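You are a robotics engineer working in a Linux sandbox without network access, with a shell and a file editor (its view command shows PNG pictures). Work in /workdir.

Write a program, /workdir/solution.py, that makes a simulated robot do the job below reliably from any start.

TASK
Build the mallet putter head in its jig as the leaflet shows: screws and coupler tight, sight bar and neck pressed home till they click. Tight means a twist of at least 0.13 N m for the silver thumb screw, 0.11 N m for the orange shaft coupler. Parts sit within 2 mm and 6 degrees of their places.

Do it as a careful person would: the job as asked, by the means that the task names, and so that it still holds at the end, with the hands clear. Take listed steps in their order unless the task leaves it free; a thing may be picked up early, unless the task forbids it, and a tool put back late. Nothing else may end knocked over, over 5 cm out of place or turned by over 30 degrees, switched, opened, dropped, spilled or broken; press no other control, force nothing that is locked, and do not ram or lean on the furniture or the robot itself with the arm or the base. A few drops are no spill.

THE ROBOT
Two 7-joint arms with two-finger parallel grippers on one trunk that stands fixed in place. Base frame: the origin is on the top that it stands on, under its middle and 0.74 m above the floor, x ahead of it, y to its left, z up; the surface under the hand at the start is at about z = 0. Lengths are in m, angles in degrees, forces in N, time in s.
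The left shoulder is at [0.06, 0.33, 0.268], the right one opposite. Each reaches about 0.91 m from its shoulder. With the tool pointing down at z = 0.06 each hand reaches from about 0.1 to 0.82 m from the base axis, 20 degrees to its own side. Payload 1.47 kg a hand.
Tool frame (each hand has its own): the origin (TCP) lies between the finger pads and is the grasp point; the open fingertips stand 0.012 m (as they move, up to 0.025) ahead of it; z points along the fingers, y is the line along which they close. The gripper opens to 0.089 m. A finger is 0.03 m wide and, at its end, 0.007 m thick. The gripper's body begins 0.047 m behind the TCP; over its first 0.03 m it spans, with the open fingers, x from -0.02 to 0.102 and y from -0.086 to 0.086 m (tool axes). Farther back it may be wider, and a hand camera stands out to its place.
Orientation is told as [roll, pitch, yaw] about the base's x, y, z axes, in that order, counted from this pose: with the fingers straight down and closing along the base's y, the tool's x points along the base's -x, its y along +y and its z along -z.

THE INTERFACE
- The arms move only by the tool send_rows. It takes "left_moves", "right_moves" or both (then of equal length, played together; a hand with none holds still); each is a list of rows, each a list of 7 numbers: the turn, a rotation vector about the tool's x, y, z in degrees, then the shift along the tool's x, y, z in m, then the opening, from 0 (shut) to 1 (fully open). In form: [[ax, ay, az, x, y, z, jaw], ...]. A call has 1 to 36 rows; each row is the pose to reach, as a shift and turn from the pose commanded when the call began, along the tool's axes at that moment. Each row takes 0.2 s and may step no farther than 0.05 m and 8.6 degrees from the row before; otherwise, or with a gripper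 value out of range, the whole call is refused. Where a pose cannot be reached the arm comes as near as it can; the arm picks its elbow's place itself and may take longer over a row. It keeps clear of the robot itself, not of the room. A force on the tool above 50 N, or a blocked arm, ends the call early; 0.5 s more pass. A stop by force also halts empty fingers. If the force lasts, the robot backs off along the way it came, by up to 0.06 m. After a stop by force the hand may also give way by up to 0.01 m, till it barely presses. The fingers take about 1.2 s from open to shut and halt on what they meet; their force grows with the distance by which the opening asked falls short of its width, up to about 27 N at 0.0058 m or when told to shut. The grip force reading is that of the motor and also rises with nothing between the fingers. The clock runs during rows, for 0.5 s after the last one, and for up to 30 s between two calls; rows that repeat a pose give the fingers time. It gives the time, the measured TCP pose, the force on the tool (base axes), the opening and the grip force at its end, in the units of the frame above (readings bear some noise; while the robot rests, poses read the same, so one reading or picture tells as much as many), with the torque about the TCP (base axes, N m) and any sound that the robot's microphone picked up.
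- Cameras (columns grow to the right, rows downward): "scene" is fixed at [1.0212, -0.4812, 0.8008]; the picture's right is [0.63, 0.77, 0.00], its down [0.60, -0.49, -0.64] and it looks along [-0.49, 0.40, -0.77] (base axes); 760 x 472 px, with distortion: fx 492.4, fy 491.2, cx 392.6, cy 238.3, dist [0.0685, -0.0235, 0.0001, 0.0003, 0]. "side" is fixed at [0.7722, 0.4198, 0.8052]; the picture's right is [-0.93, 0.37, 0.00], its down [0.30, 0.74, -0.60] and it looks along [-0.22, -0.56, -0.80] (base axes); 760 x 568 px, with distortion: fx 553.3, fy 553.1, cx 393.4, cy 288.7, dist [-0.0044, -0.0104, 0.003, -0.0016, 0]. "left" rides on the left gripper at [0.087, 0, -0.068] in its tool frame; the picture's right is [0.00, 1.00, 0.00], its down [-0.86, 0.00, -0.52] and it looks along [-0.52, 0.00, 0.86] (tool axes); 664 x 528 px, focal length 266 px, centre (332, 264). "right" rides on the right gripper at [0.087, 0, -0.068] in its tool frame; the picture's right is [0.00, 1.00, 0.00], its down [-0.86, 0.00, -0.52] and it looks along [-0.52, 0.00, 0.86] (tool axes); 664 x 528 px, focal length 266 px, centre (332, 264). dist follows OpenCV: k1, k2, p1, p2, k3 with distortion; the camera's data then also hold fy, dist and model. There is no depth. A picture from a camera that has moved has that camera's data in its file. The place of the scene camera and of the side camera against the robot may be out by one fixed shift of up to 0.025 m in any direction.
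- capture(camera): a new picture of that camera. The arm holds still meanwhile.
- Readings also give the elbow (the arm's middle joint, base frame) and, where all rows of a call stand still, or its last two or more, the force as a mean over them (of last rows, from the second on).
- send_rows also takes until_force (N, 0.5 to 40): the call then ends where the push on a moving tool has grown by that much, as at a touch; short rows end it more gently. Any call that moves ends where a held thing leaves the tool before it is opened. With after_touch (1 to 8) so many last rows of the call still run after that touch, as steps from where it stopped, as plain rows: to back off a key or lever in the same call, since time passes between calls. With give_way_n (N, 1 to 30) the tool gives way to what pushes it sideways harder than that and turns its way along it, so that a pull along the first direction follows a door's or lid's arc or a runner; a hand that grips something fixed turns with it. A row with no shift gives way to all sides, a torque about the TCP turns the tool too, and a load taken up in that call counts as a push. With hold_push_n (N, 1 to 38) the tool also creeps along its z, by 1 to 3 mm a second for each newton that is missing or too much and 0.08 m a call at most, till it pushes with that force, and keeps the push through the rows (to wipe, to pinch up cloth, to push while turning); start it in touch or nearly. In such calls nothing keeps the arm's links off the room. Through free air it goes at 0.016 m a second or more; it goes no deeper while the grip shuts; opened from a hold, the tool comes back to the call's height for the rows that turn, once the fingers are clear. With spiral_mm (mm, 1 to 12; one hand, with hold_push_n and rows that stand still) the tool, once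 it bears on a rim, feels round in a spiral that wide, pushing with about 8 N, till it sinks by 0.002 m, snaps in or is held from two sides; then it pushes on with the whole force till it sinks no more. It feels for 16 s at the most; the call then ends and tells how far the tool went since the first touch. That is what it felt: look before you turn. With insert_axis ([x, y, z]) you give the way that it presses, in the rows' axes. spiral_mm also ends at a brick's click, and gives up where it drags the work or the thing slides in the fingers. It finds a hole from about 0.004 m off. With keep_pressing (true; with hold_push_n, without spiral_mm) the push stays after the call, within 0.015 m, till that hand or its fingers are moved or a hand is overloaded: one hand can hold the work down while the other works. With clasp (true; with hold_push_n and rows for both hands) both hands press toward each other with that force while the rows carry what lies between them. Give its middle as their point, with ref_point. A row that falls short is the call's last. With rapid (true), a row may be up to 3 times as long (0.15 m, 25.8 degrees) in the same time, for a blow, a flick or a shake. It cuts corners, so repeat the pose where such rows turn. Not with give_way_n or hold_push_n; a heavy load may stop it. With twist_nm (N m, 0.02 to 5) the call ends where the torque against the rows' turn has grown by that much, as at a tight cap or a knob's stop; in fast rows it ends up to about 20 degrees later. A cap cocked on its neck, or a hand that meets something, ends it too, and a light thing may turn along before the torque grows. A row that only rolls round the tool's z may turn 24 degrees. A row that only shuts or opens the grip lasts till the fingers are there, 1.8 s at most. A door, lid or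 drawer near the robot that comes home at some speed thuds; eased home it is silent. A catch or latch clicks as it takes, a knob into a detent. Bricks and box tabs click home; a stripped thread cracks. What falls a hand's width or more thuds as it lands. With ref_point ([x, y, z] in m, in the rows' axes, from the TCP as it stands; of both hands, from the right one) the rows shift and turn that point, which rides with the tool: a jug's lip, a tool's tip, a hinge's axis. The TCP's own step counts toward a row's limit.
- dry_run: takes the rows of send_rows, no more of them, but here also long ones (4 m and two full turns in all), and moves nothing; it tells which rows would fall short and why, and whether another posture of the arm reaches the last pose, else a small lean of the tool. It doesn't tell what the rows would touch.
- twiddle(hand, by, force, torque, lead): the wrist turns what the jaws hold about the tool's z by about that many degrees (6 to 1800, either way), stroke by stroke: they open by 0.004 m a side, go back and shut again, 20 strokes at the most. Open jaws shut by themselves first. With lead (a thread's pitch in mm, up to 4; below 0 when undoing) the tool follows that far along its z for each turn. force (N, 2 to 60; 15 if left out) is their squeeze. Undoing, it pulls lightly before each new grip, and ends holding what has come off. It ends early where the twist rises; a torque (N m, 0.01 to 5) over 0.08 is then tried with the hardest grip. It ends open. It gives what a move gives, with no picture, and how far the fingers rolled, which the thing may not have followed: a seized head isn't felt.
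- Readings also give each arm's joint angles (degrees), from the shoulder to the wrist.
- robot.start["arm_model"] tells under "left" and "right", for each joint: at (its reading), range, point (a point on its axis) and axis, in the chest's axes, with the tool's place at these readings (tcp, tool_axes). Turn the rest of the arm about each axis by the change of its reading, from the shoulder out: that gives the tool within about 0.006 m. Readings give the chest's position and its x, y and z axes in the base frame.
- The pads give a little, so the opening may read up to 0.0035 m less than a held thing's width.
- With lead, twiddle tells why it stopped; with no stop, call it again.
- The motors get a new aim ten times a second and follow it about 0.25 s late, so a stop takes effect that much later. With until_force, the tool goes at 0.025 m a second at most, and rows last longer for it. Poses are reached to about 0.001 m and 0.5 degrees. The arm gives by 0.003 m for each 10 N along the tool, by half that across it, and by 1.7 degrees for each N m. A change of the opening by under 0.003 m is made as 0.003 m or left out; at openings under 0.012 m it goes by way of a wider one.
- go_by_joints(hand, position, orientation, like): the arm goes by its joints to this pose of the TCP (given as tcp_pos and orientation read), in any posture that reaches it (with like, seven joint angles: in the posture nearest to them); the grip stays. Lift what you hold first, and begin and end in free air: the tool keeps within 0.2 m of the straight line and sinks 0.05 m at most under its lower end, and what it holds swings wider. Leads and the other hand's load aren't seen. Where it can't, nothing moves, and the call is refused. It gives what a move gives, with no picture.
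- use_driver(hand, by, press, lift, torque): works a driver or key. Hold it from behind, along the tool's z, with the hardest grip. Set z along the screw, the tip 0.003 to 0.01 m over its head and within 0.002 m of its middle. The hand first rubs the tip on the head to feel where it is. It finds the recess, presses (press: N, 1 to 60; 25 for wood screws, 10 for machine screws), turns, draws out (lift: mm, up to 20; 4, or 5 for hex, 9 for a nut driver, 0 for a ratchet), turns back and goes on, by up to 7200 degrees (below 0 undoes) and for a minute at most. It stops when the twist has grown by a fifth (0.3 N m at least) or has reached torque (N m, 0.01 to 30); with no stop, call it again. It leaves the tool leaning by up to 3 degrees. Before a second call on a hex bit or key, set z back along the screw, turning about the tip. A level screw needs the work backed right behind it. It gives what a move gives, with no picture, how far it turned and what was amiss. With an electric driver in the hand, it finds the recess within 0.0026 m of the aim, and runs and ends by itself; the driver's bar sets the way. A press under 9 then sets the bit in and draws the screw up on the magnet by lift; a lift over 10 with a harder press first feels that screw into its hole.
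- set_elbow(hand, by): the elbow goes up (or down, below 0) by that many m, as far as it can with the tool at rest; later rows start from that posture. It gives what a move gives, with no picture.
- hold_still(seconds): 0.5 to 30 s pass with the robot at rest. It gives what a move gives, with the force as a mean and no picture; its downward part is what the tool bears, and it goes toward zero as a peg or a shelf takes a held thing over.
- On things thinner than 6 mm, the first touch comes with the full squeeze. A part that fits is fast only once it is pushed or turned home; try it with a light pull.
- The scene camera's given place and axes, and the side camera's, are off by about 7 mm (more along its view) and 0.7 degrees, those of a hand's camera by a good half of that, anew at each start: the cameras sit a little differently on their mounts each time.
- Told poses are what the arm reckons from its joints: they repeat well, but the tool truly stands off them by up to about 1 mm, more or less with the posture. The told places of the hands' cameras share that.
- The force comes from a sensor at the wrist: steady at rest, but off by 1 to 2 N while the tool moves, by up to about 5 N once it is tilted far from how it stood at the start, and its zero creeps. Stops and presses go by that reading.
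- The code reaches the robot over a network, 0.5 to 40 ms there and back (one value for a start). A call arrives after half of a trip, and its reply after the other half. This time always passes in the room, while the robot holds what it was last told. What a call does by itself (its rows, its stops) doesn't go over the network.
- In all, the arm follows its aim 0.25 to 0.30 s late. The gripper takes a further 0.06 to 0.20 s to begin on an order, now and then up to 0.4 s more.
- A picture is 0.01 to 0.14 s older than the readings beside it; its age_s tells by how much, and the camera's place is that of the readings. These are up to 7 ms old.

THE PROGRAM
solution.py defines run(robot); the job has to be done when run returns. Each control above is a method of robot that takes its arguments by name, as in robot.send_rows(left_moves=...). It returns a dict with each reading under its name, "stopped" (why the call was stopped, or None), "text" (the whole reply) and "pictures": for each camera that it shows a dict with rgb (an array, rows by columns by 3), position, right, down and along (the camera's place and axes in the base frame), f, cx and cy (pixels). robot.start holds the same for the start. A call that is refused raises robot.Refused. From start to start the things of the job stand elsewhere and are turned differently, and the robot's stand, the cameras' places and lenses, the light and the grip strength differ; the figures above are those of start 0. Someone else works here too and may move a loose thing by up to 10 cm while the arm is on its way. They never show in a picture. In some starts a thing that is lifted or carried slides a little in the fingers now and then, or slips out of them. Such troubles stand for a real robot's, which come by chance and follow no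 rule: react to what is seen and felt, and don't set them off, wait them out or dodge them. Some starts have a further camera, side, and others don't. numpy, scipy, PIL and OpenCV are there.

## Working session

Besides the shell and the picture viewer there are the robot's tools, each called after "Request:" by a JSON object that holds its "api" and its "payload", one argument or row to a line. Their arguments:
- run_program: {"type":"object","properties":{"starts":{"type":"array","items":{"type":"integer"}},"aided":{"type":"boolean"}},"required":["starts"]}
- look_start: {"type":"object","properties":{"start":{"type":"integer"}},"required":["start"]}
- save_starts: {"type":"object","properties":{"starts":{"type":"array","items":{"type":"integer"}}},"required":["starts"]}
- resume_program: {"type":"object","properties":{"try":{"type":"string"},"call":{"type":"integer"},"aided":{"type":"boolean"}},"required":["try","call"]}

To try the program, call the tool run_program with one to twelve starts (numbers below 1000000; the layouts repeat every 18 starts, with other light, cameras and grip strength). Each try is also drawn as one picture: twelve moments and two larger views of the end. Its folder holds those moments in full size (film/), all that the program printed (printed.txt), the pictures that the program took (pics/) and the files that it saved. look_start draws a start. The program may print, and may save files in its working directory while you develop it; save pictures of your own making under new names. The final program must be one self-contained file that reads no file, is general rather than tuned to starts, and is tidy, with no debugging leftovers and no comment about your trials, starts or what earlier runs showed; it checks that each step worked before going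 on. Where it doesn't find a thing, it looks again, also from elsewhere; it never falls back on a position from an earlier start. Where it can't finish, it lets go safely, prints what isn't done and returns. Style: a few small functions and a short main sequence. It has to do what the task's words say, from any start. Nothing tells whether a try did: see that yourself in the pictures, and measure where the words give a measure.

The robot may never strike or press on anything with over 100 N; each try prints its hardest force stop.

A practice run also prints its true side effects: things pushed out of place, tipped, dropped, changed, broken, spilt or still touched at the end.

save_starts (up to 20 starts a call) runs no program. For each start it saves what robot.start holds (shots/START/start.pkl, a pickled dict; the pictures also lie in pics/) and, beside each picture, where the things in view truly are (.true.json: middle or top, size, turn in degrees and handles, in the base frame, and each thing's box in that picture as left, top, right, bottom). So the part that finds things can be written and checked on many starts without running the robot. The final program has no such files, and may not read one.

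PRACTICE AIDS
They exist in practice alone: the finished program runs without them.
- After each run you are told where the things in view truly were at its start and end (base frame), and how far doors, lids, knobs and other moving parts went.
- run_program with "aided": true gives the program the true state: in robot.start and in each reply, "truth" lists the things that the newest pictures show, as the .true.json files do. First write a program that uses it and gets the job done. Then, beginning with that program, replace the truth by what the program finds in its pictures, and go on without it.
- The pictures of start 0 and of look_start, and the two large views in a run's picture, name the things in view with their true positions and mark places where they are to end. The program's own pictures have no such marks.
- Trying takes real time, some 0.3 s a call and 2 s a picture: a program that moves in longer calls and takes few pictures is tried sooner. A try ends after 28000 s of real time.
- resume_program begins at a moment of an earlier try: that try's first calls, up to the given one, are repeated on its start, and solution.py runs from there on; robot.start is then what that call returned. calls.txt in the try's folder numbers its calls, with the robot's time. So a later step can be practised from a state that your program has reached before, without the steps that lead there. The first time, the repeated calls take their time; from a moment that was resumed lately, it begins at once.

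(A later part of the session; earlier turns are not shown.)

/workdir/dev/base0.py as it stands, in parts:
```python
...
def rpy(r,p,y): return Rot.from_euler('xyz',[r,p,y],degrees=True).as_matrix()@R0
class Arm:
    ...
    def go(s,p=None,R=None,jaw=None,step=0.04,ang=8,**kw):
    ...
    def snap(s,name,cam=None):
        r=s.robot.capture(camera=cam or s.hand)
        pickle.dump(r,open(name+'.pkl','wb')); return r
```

```bash
cd /workdir; ls -R runs/002_start0 | head -70; head -30 runs/002_start0/printed.txt; head -8 runs/002_start0/calls.txt
```

```text
runs/002_start0:
a0.pkl
calls.txt
film
film.png
j0.pkl
j1.pkl
j2.pkl
j3.pkl
l0.pkl
l1.pkl
l2.pkl
l3.pkl
l4.pkl
l5.pkl
pics
printed.txt
solution.py

runs/002_start0/film:
00_0s.png
01_0s.png
02_5s.png
03_5s.png
04_11s.png
05_11s.png
06_17s.png
07_17s.png
08_23s.png
09_23s.png
10_26s.png
11_26s.png

runs/002_start0/pics:
000_left.json
000_left.png
000_right.json
000_right.png
000_scene.json
000_scene.png
000_side.json
000_side.png
005_right.json
005_right.png
007_right.json
007_right.png
010_right.json
010_right.png
012_right.json
012_right.png
014_right.json
014_right.png
016_right.json
016_right.png
018_right.json
018_right.png
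022_right.json
022_right.png
024_right.json
024_right.png
027_right.json
027_right.png
029_right.json
029_right.png
/workdir/runs/002_start0 ['.link', 'solution.py', 'printed.txt', 'pics'] True 2
['Refused', 'start']
t: 2.2
left_tcp_pos: [0.4496, 0.4007, 0.2998]
left_orientation: [-0.2, 0.1, 0.0]
left_contact_force: [-0.1, 0.0, -0.2]
left_torque: [0.01, -0.02, 0.0]
left_grip_width: 0.0887
left_grasp_force: 0.1
left_joint angles: [42.2, -23.6, -44.1, 121.0, -16.3, 77.1, -175.6]
left_elbow: [0.023, 0.413, 0.552]
right_tcp_pos: [0.4211, -0.3281, 0.2725]
right_orientation: [0.0, -0.1, 0.0]
right_contact_force: [0.1, -0.1, 0.1]
right_torque: [0.01, 0.01, -0.01]
right_grip_width: 0.0887
right_grasp_force: 0.0
right_joint angles: [-59.0, -36.4, 47.2, 130.4, 26.5, 77.5, 155.8]
right_elbow: [0.0178, -0.1859, 0.5249]
left joints allow a turn about the tool's z of: [40.0, -360.0]
chest position: [-0.0, -0.0, 0.268]
chest axes: [[1.0, 0.0, 0.0], [0.0, 1.0, 0.0], [0.0, 0.0, 1.0]]
dict_keys(['stopped', 'text', 't', 'left_tcp_pos', 'left_orientation', 'left_contact_force', 'left_torque', 'left_grip_width', 'left_grasp_force', 'left_joint angles', 'left_elbow', 'right_tcp_pos', 'right_orientation', 'right_contact_force', 'right_torque', 'right_grip_width', 'right_grasp_force', 'right_joint angles', 'right_elbow', "left joints allow a turn about the tool's z of", 'chest position', 'chest axes', 'truth', 'pictures']) dict_keys([])
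t: 5.1
left_tcp_pos: [0.4494, 0.3998, 0.2997]
left_orientation: [-0.1, 0.0, 0.0]
left_contact_force: [-0.4, 0.0, -0.2]
left_torque: [-0.01, -0.06, 0.0]
left_grip_width: 0.0887
left_grasp_force: 0.0
1 2.2 s send_rows
2 5.1 s send_rows
3 8.1 s send_rows
4 8.1 s capture
5 9.5 s send_rows
6 9.5 s capture
7 10.9 s send_rows
8 10.9 s capture
```

```bash
cd /workdir; cat > dev/mont.py <<'EOF'
import sys,cv2,numpy as np,pickle
def load(f):
    if f.endswith('.pkl'):
        r=pickle.load(open(f,'rb')); return list(r['pictures'].values())[0]['rgb'][:,:,::-1].copy()
    return cv2.imread(f)
if __name__=='__main__':
    out,cols,sc=sys.argv[1],int(sys.argv[2]),float(sys.argv[3])
    ims=[cv2.resize(load(f),None,fx=sc,fy=sc,interpolation=cv2.INTER_CUBIC if sc>1 else cv2.INTER_AREA) for f in sys.argv[4:]]
    h=max(i.shape[0] for i in ims); w=max(i.shape[1] for i in ims)
    ims=[cv2.copyMakeBorder(i,0,h-i.shape[0],0,w-i.shape[1],0) for i in ims]
    while len(ims)%cols: ims.append(ims[0]*0)
    cv2.imwrite(out,np.vstack([np.hstack(ims[k:k+cols]) for k in range(0,len(ims),cols)]))
EOF
cd runs/002_start0; python3 ../../dev/mont.py ../../v/a.png 3 1 l?.pkl;  python3 ../../dev/mont.py ../../v/b.png 2 1.4 j?.pkl
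```

```text
(no output)
```

View /workdir/v/a.png

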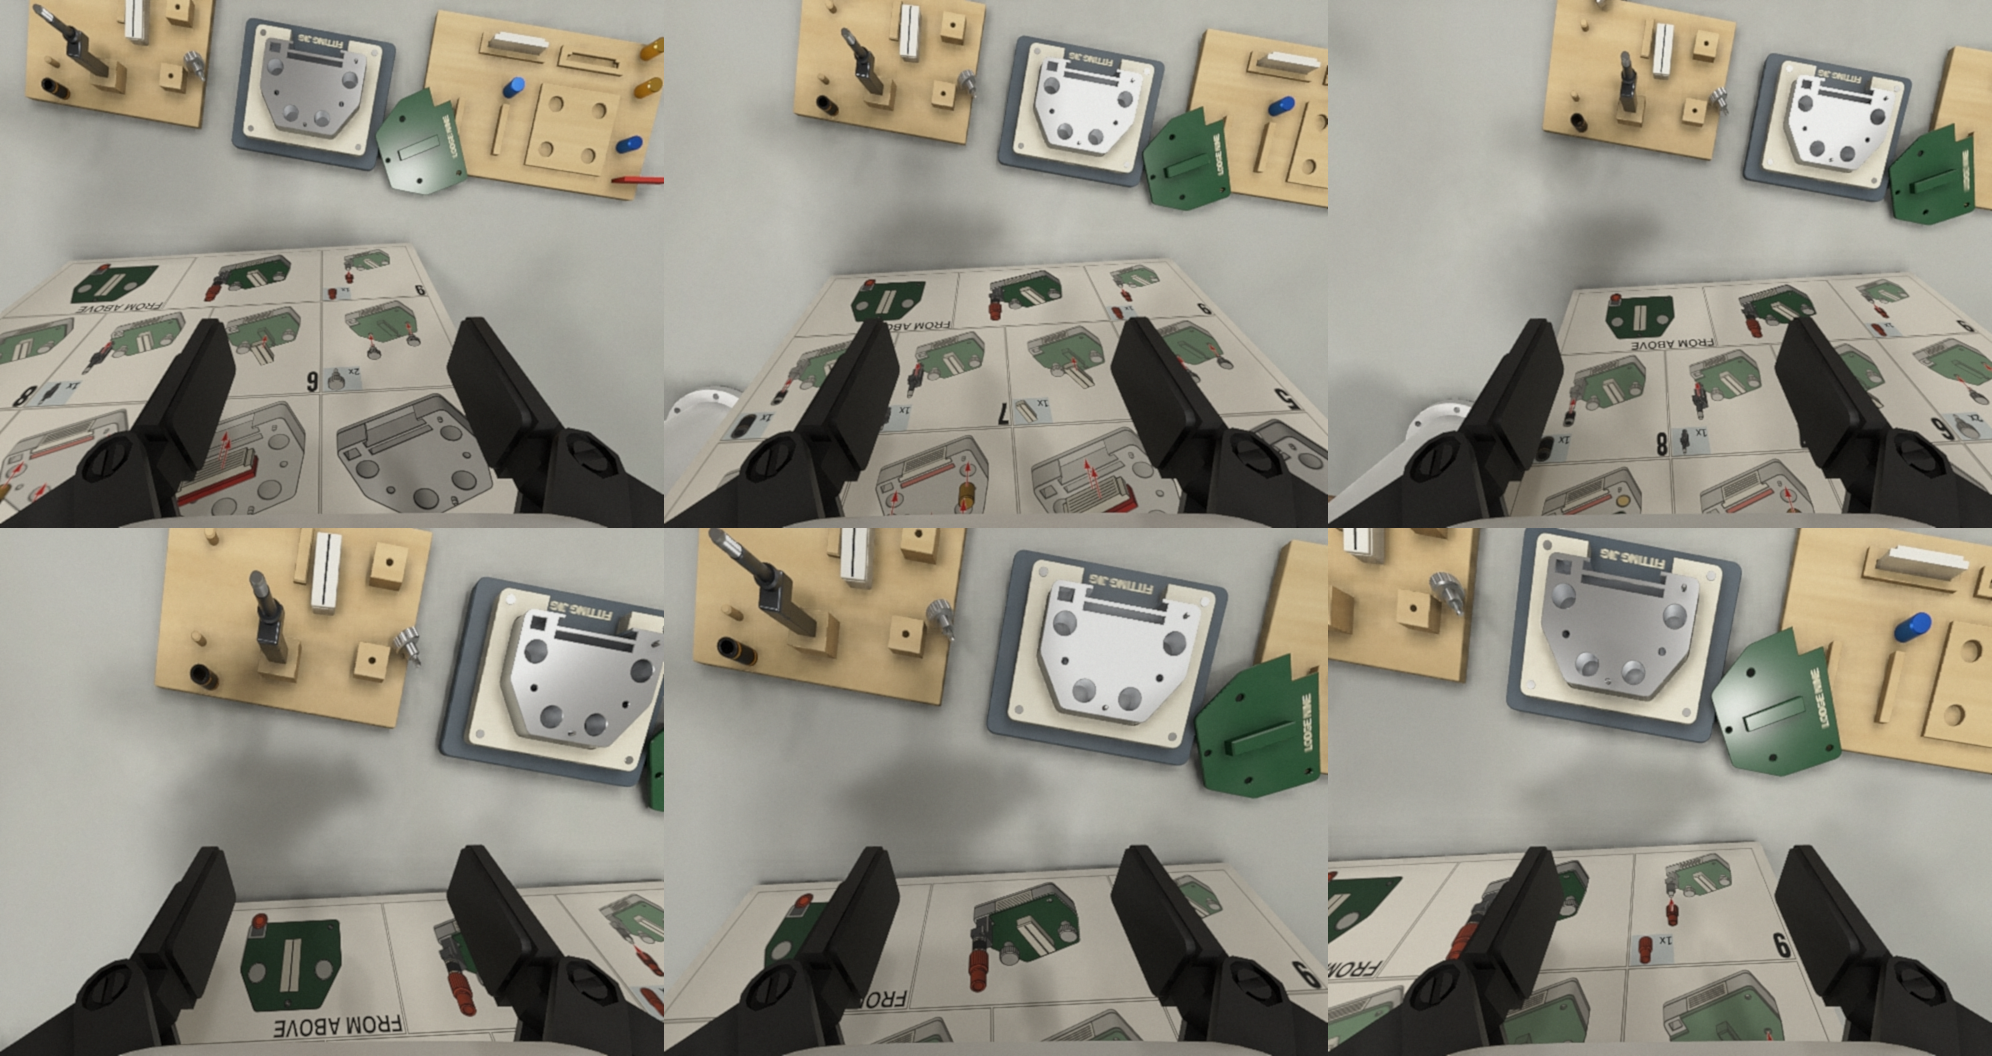

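View /workdir/v/b.png

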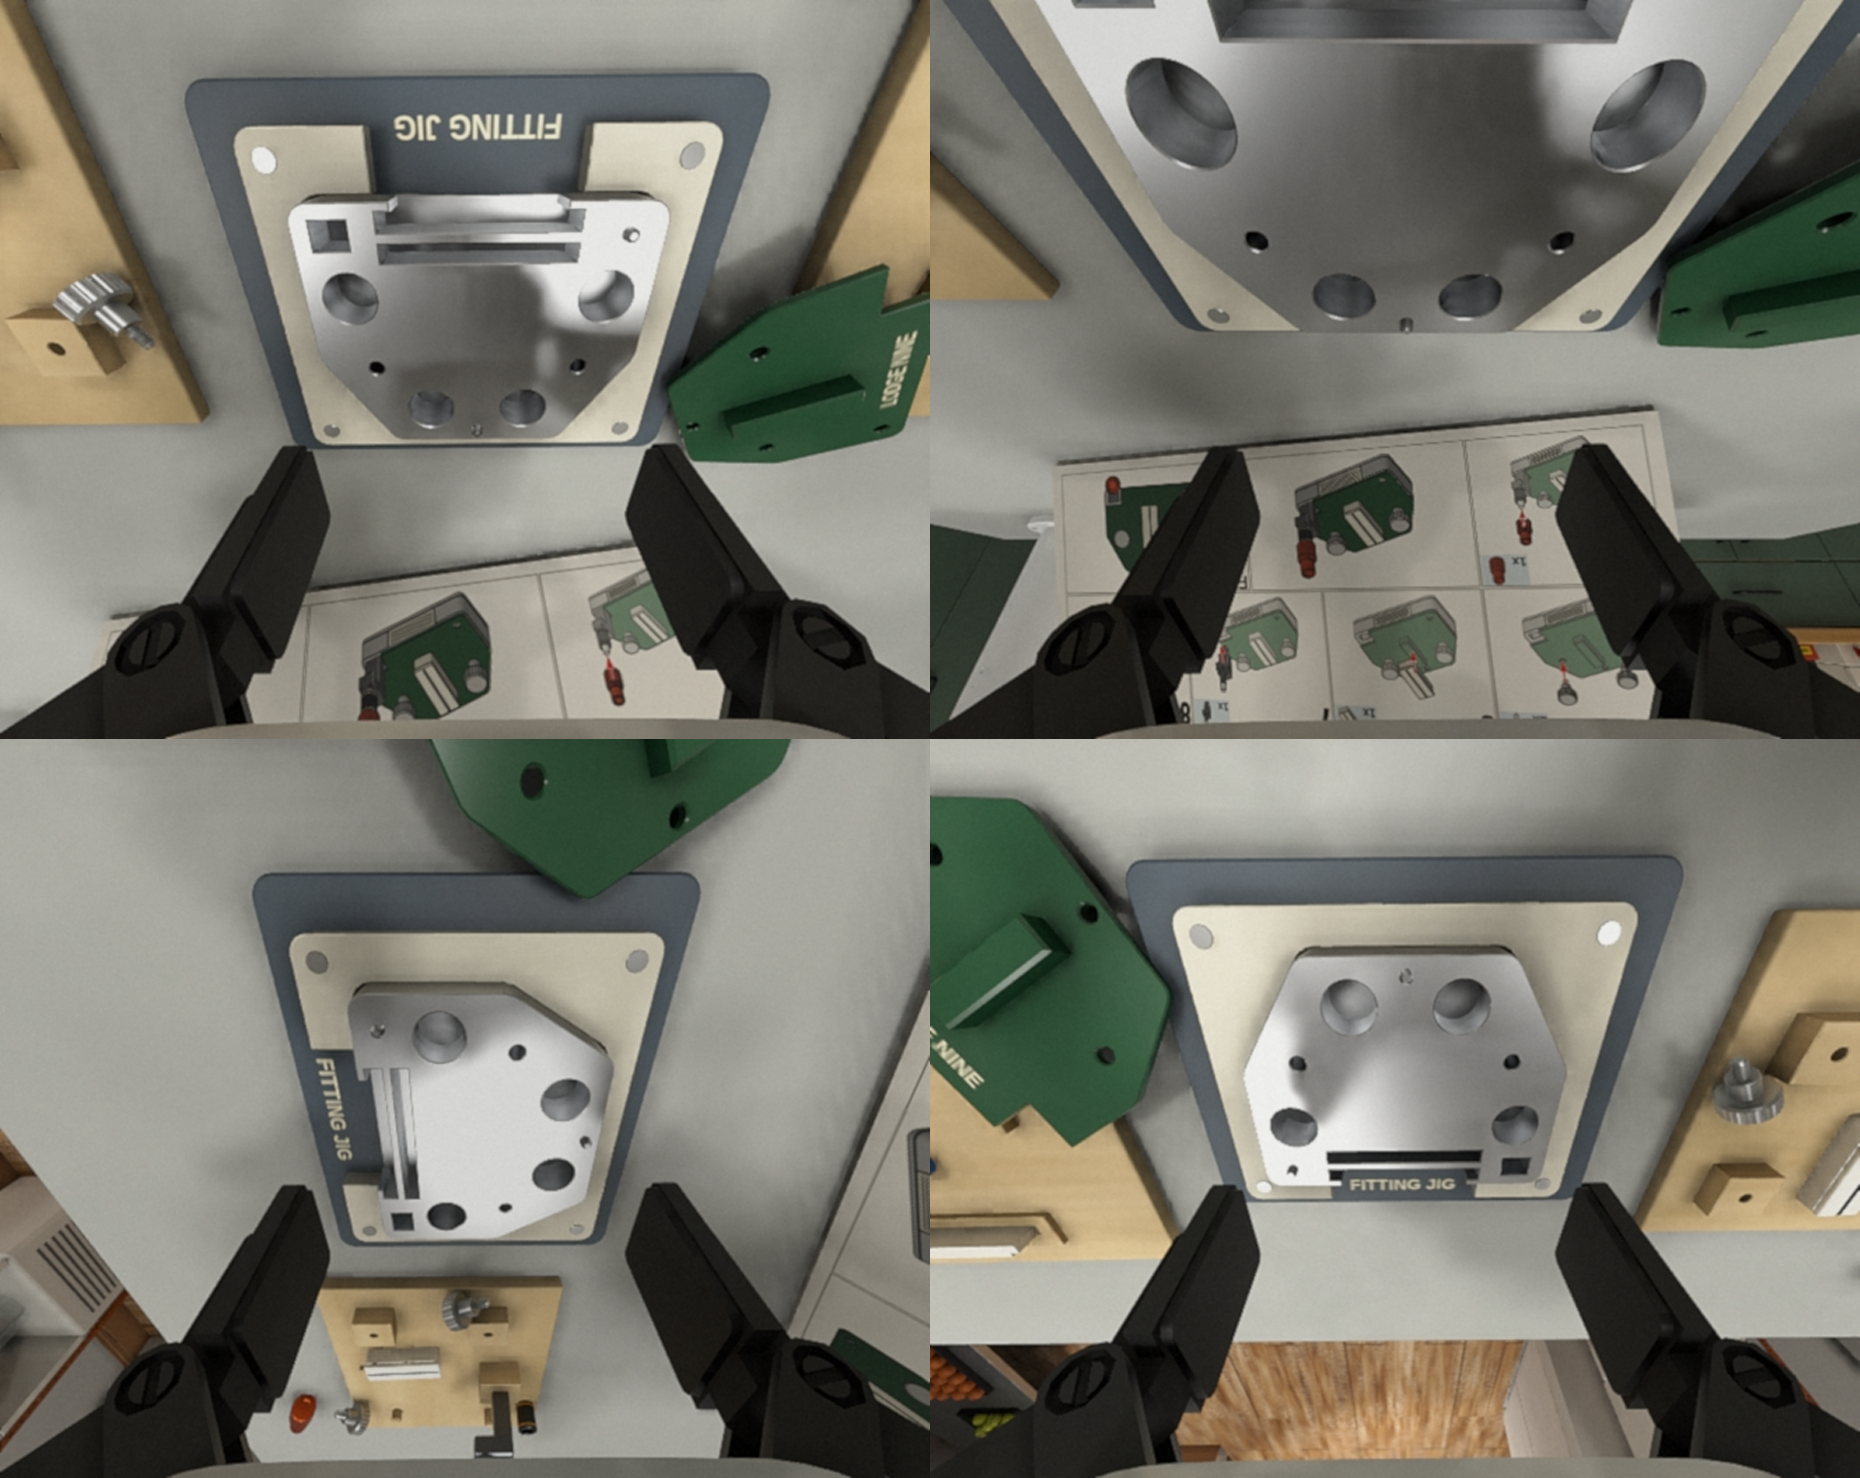

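```bash
cd /workdir; cat dev/base0.py > solution.py; cat >> solution.py <<'EOF'
CAM=np.array([0.087,0,-0.068]); ALONG=np.array([-0.516,0,0.857])
def aim(A,pt,R,d,up=0.0):
    # put the camera d from pt; pt appears 'up' radians above the centre
    a=Rot.from_rotvec([0,up,0]).as_matrix()@ALONG
    return A.go(np.array(pt)-R@(CAM+a*d),R)
def run(robot):
    L=Arm(robot,'left'); R=Arm(robot,'right')
    L.go([0.5,0.35,0.3],rpy(0,0,90))
    R.go([0.5,-0.2,0.3],rpy(0,0,90))
    R.go([0.5,-0.05,0.25],rpy(0,0,180))
    c=np.array([0.265,-0.017,0.133]); u=np.array([-np.sin(np.radians(13)),np.cos(np.radians(13)),0]); n=np.array([u[1],-u[0],0])
    v=-n*0.55+np.array([0,0,0.83])
    k=0
    for b in (0.075,-0.01):
        for a in ((-0.12,0,0.12) if b>0 else (0.12,0,-0.12)):
            r=aim(R,c+u*a+v*b,rpy(0,-15,193),0.2,0.3); print(R.p,R.q,r['stopped'])
            R.snap(f'l{k}'); k+=1
    R.go([0.5,-0.25,0.15],rpy(0,0,180))
    for name,pt,yaws in [('ins',[0.617,-0.274,0.017],(180,90,0)),('crown',[0.492,-0.19,0.02],(30,120)),('damp',[0.499,-0.451,0.017],(100,180)),('gold',[0.597,-0.428,0.017],(180,))]:
        for y in yaws:
            R.go(np.array(pt)+[0,0,0.09],rpy(0,0,y))
            Rr=rpy(0,0,y)
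            R.go(np.array(pt)+[0,0,0.034 if name!='crown' else 0.05]-Rr[:,0]*(0.0 if name!='crown' else 0.02),Rr)
            R.snap(f'{name}{y}')
            R.go(np.array(pt)+[0,0,0.09])
    for name,pt,yaws in [('screw',[0.624,0.211,0.019],(40,130)),('coup',[0.671,0.238,0.009],(70,160)),('bar',[0.576,0.14,0.015],(90,180)),('neck',[0.517,0.165,0.075],(180,90,0)),('fer',[0.486,0.25,0.018],(270,))]:
        for y in yaws:
            L.go(np.array([*pt[:2],0.14]),rpy(0,0,y))
            Rr=rpy(0,0,y)
            L.go(np.array(pt)+[0,0,0.034],Rr)
            L.snap(f'{name}{y}')
            L.go([*pt[:2],0.14])
EOF
sed -i "s/('bar',\[0.576,0.14,0.015\],(90,180))/('bar',[0.576,0.14,0.035],(90,180))/; s/('fer',\[0.486,0.25,0.018\],(270,))/('fer',[0.486,0.25,0.04],(270,))/; s/\[0.517,0.165,0.075\],(180,90,0)/[0.517,0.165,0.075],(0,90,180)/" solution.py
```

```text
(no output)
```

Request:
{"api": "run_program", "payload": {
  "starts": [0]
}}

```text
start 0: the program ran to its end; ended at 100 s after 88 calls; force stops 0; side effects: none; picture: runs/003_start0/film.png
truly, at the start (base frame, m): gold putter weight middle [0.637, -0.423, 0.017], turned -144.0 degrees; gold putter weight middle [0.597, -0.428, 0.017], turned -12.0 degrees; blue putter weight middle [0.572, -0.28, 0.017], turned 167.0 degrees; blue putter weight middle [0.535, -0.424, 0.017], turned -112.0 degrees; white face insert middle [0.617, -0.274, 0.017], turned 91.0 degrees; red damper strip middle [0.499, -0.451, 0.017], turned -82.0 degrees; green crown plate middle [0.492, -0.19, 0.02], turned 31.0 degrees; black ferrule middle [0.486, 0.22, 0.018], turned -176.0 degrees; silver thumb screw middle [0.624, 0.211, 0.019], turned 130.0 degrees; silver thumb screw middle [0.532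, 0.067, 0.019], turned 38.0 degrees; white sight bar middle [0.576, 0.14, 0.015], turned -86.0 degrees; gray putter neck middle [0.517, 0.165, 0.05], turned 90.0 degrees; orange shaft coupler middle [0.671, 0.238, 0.009], turned 160.0 degrees; putter leaflet middle [0.245, -0.021, 0.133], turned 103.0 degrees; putter weight board middle [0.561, -0.32, 0.008], turned 91.0 degrees; putter neck board middle [0.55, 0.165, 0.012], turned 90.0 degrees
truly, at the end (base frame, m): gold putter weight middle [0.637, -0.423, 0.017], turned -144.0 degrees; gold putter weight middle [0.597, -0.428, 0.017], turned -12.0 degrees; blue putter weight middle [0.572, -0.28, 0.017], turned 167.0 degrees; blue putter weight middle [0.535, -0.424, 0.017], turned -112.0 degrees; white face insert middle [0.617, -0.274, 0.017], turned 91.0 degrees; red damper strip middle [0.499, -0.451, 0.017], turned -82.0 degrees; green crown plate middle [0.492, -0.19, 0.02], turned 31.0 degrees; black ferrule middle [0.486, 0.22, 0.018], turned -176.0 degrees; silver thumb screw middle [0.626, 0.213, 0.019], turned 68.0 degrees; silver thumb screw middle [0.53, 0.069, 0.019], turned 99.0 degrees; white sight bar middle [0.576, 0.14, 0.015], turned -86.0 degrees; gray putter neck middle [0.517, 0.165, 0.05], turned 90.0 degrees; orange shaft coupler middle [0.671, 0.238, 0.009], turned 160.0 degrees; putter weight board middle [0.561, -0.32, 0.008], turned 91.0 degrees; putter neck board middle [0.55, 0.165, 0.012], turned 90.0 degrees; mallet head middle [0.527, -0.06, 0.023], turned 90.0 degrees
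[ 0.2465 -0.1441  0.3254] [-18.8, -43.9, 38.1, 126.1, 25.0, 105.5, -1.6] None
[ 0.2197 -0.0273  0.3276] [-20.8, -38.1, 54.2, 114.5, 33.5, 104.9, 14.1] None
[0.1926 0.0891 0.3278] [-35.5, -32.4, 78.8, 97.7, 38.9, 102.9, 28.6] None
[0.239  0.0998 0.2569] [-47.7, -34.5, 90.5, 101.7, 41.2, 93.9, 22.9] None
[ 0.2655 -0.0172  0.2564] [-31.6, -35.0, 67.0, 119.2, 35.2, 92.9, 10.3] None
[ 0.2921 -0.134   0.2567] [-28.5, -38.8, 50.4, 130.4, 28.5, 93.2, -4.7] None
```

```bash
cd /workdir/runs/003_start0; python3 - <<'EOF'
import cv2,numpy as np,sys
sys.path.insert(0,'../../dev')
from mont import load
ims=[cv2.resize(cv2.rotate(load(f'l{k}.pkl')[:400],cv2.ROTATE_180),None,fx=1.5,fy=1.5,interpolation=cv2.INTER_CUBIC) for k in (0,2,5,3)]
cv2.imwrite('../../v/a.png',np.vstack([np.hstack(ims[:2]),np.hstack(ims[2:])]))
def crop(n,s=2.2): return cv2.resize(load(n+'.pkl')[150:400,190:474],None,fx=s,fy=s,interpolation=cv2.INTER_CUBIC)
ims=[crop(n) for n in 'ins180 ins90 ins0 damp100 damp180 gold180 screw40 screw130 coup70'.split()]
cv2.imwrite('../../v/b.png',np.vstack([np.hstack(ims[k:k+3]) for k in (0,3,6)]))
EOF
python3 ../../dev/mont.py ../../v/c.png 3 1 crown30.pkl crown120.pkl coup160.pkl bar90.pkl bar180.pkl fer270.pkl neck0.pkl neck90.pkl neck180.pkl
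```

```text
(no output)
```

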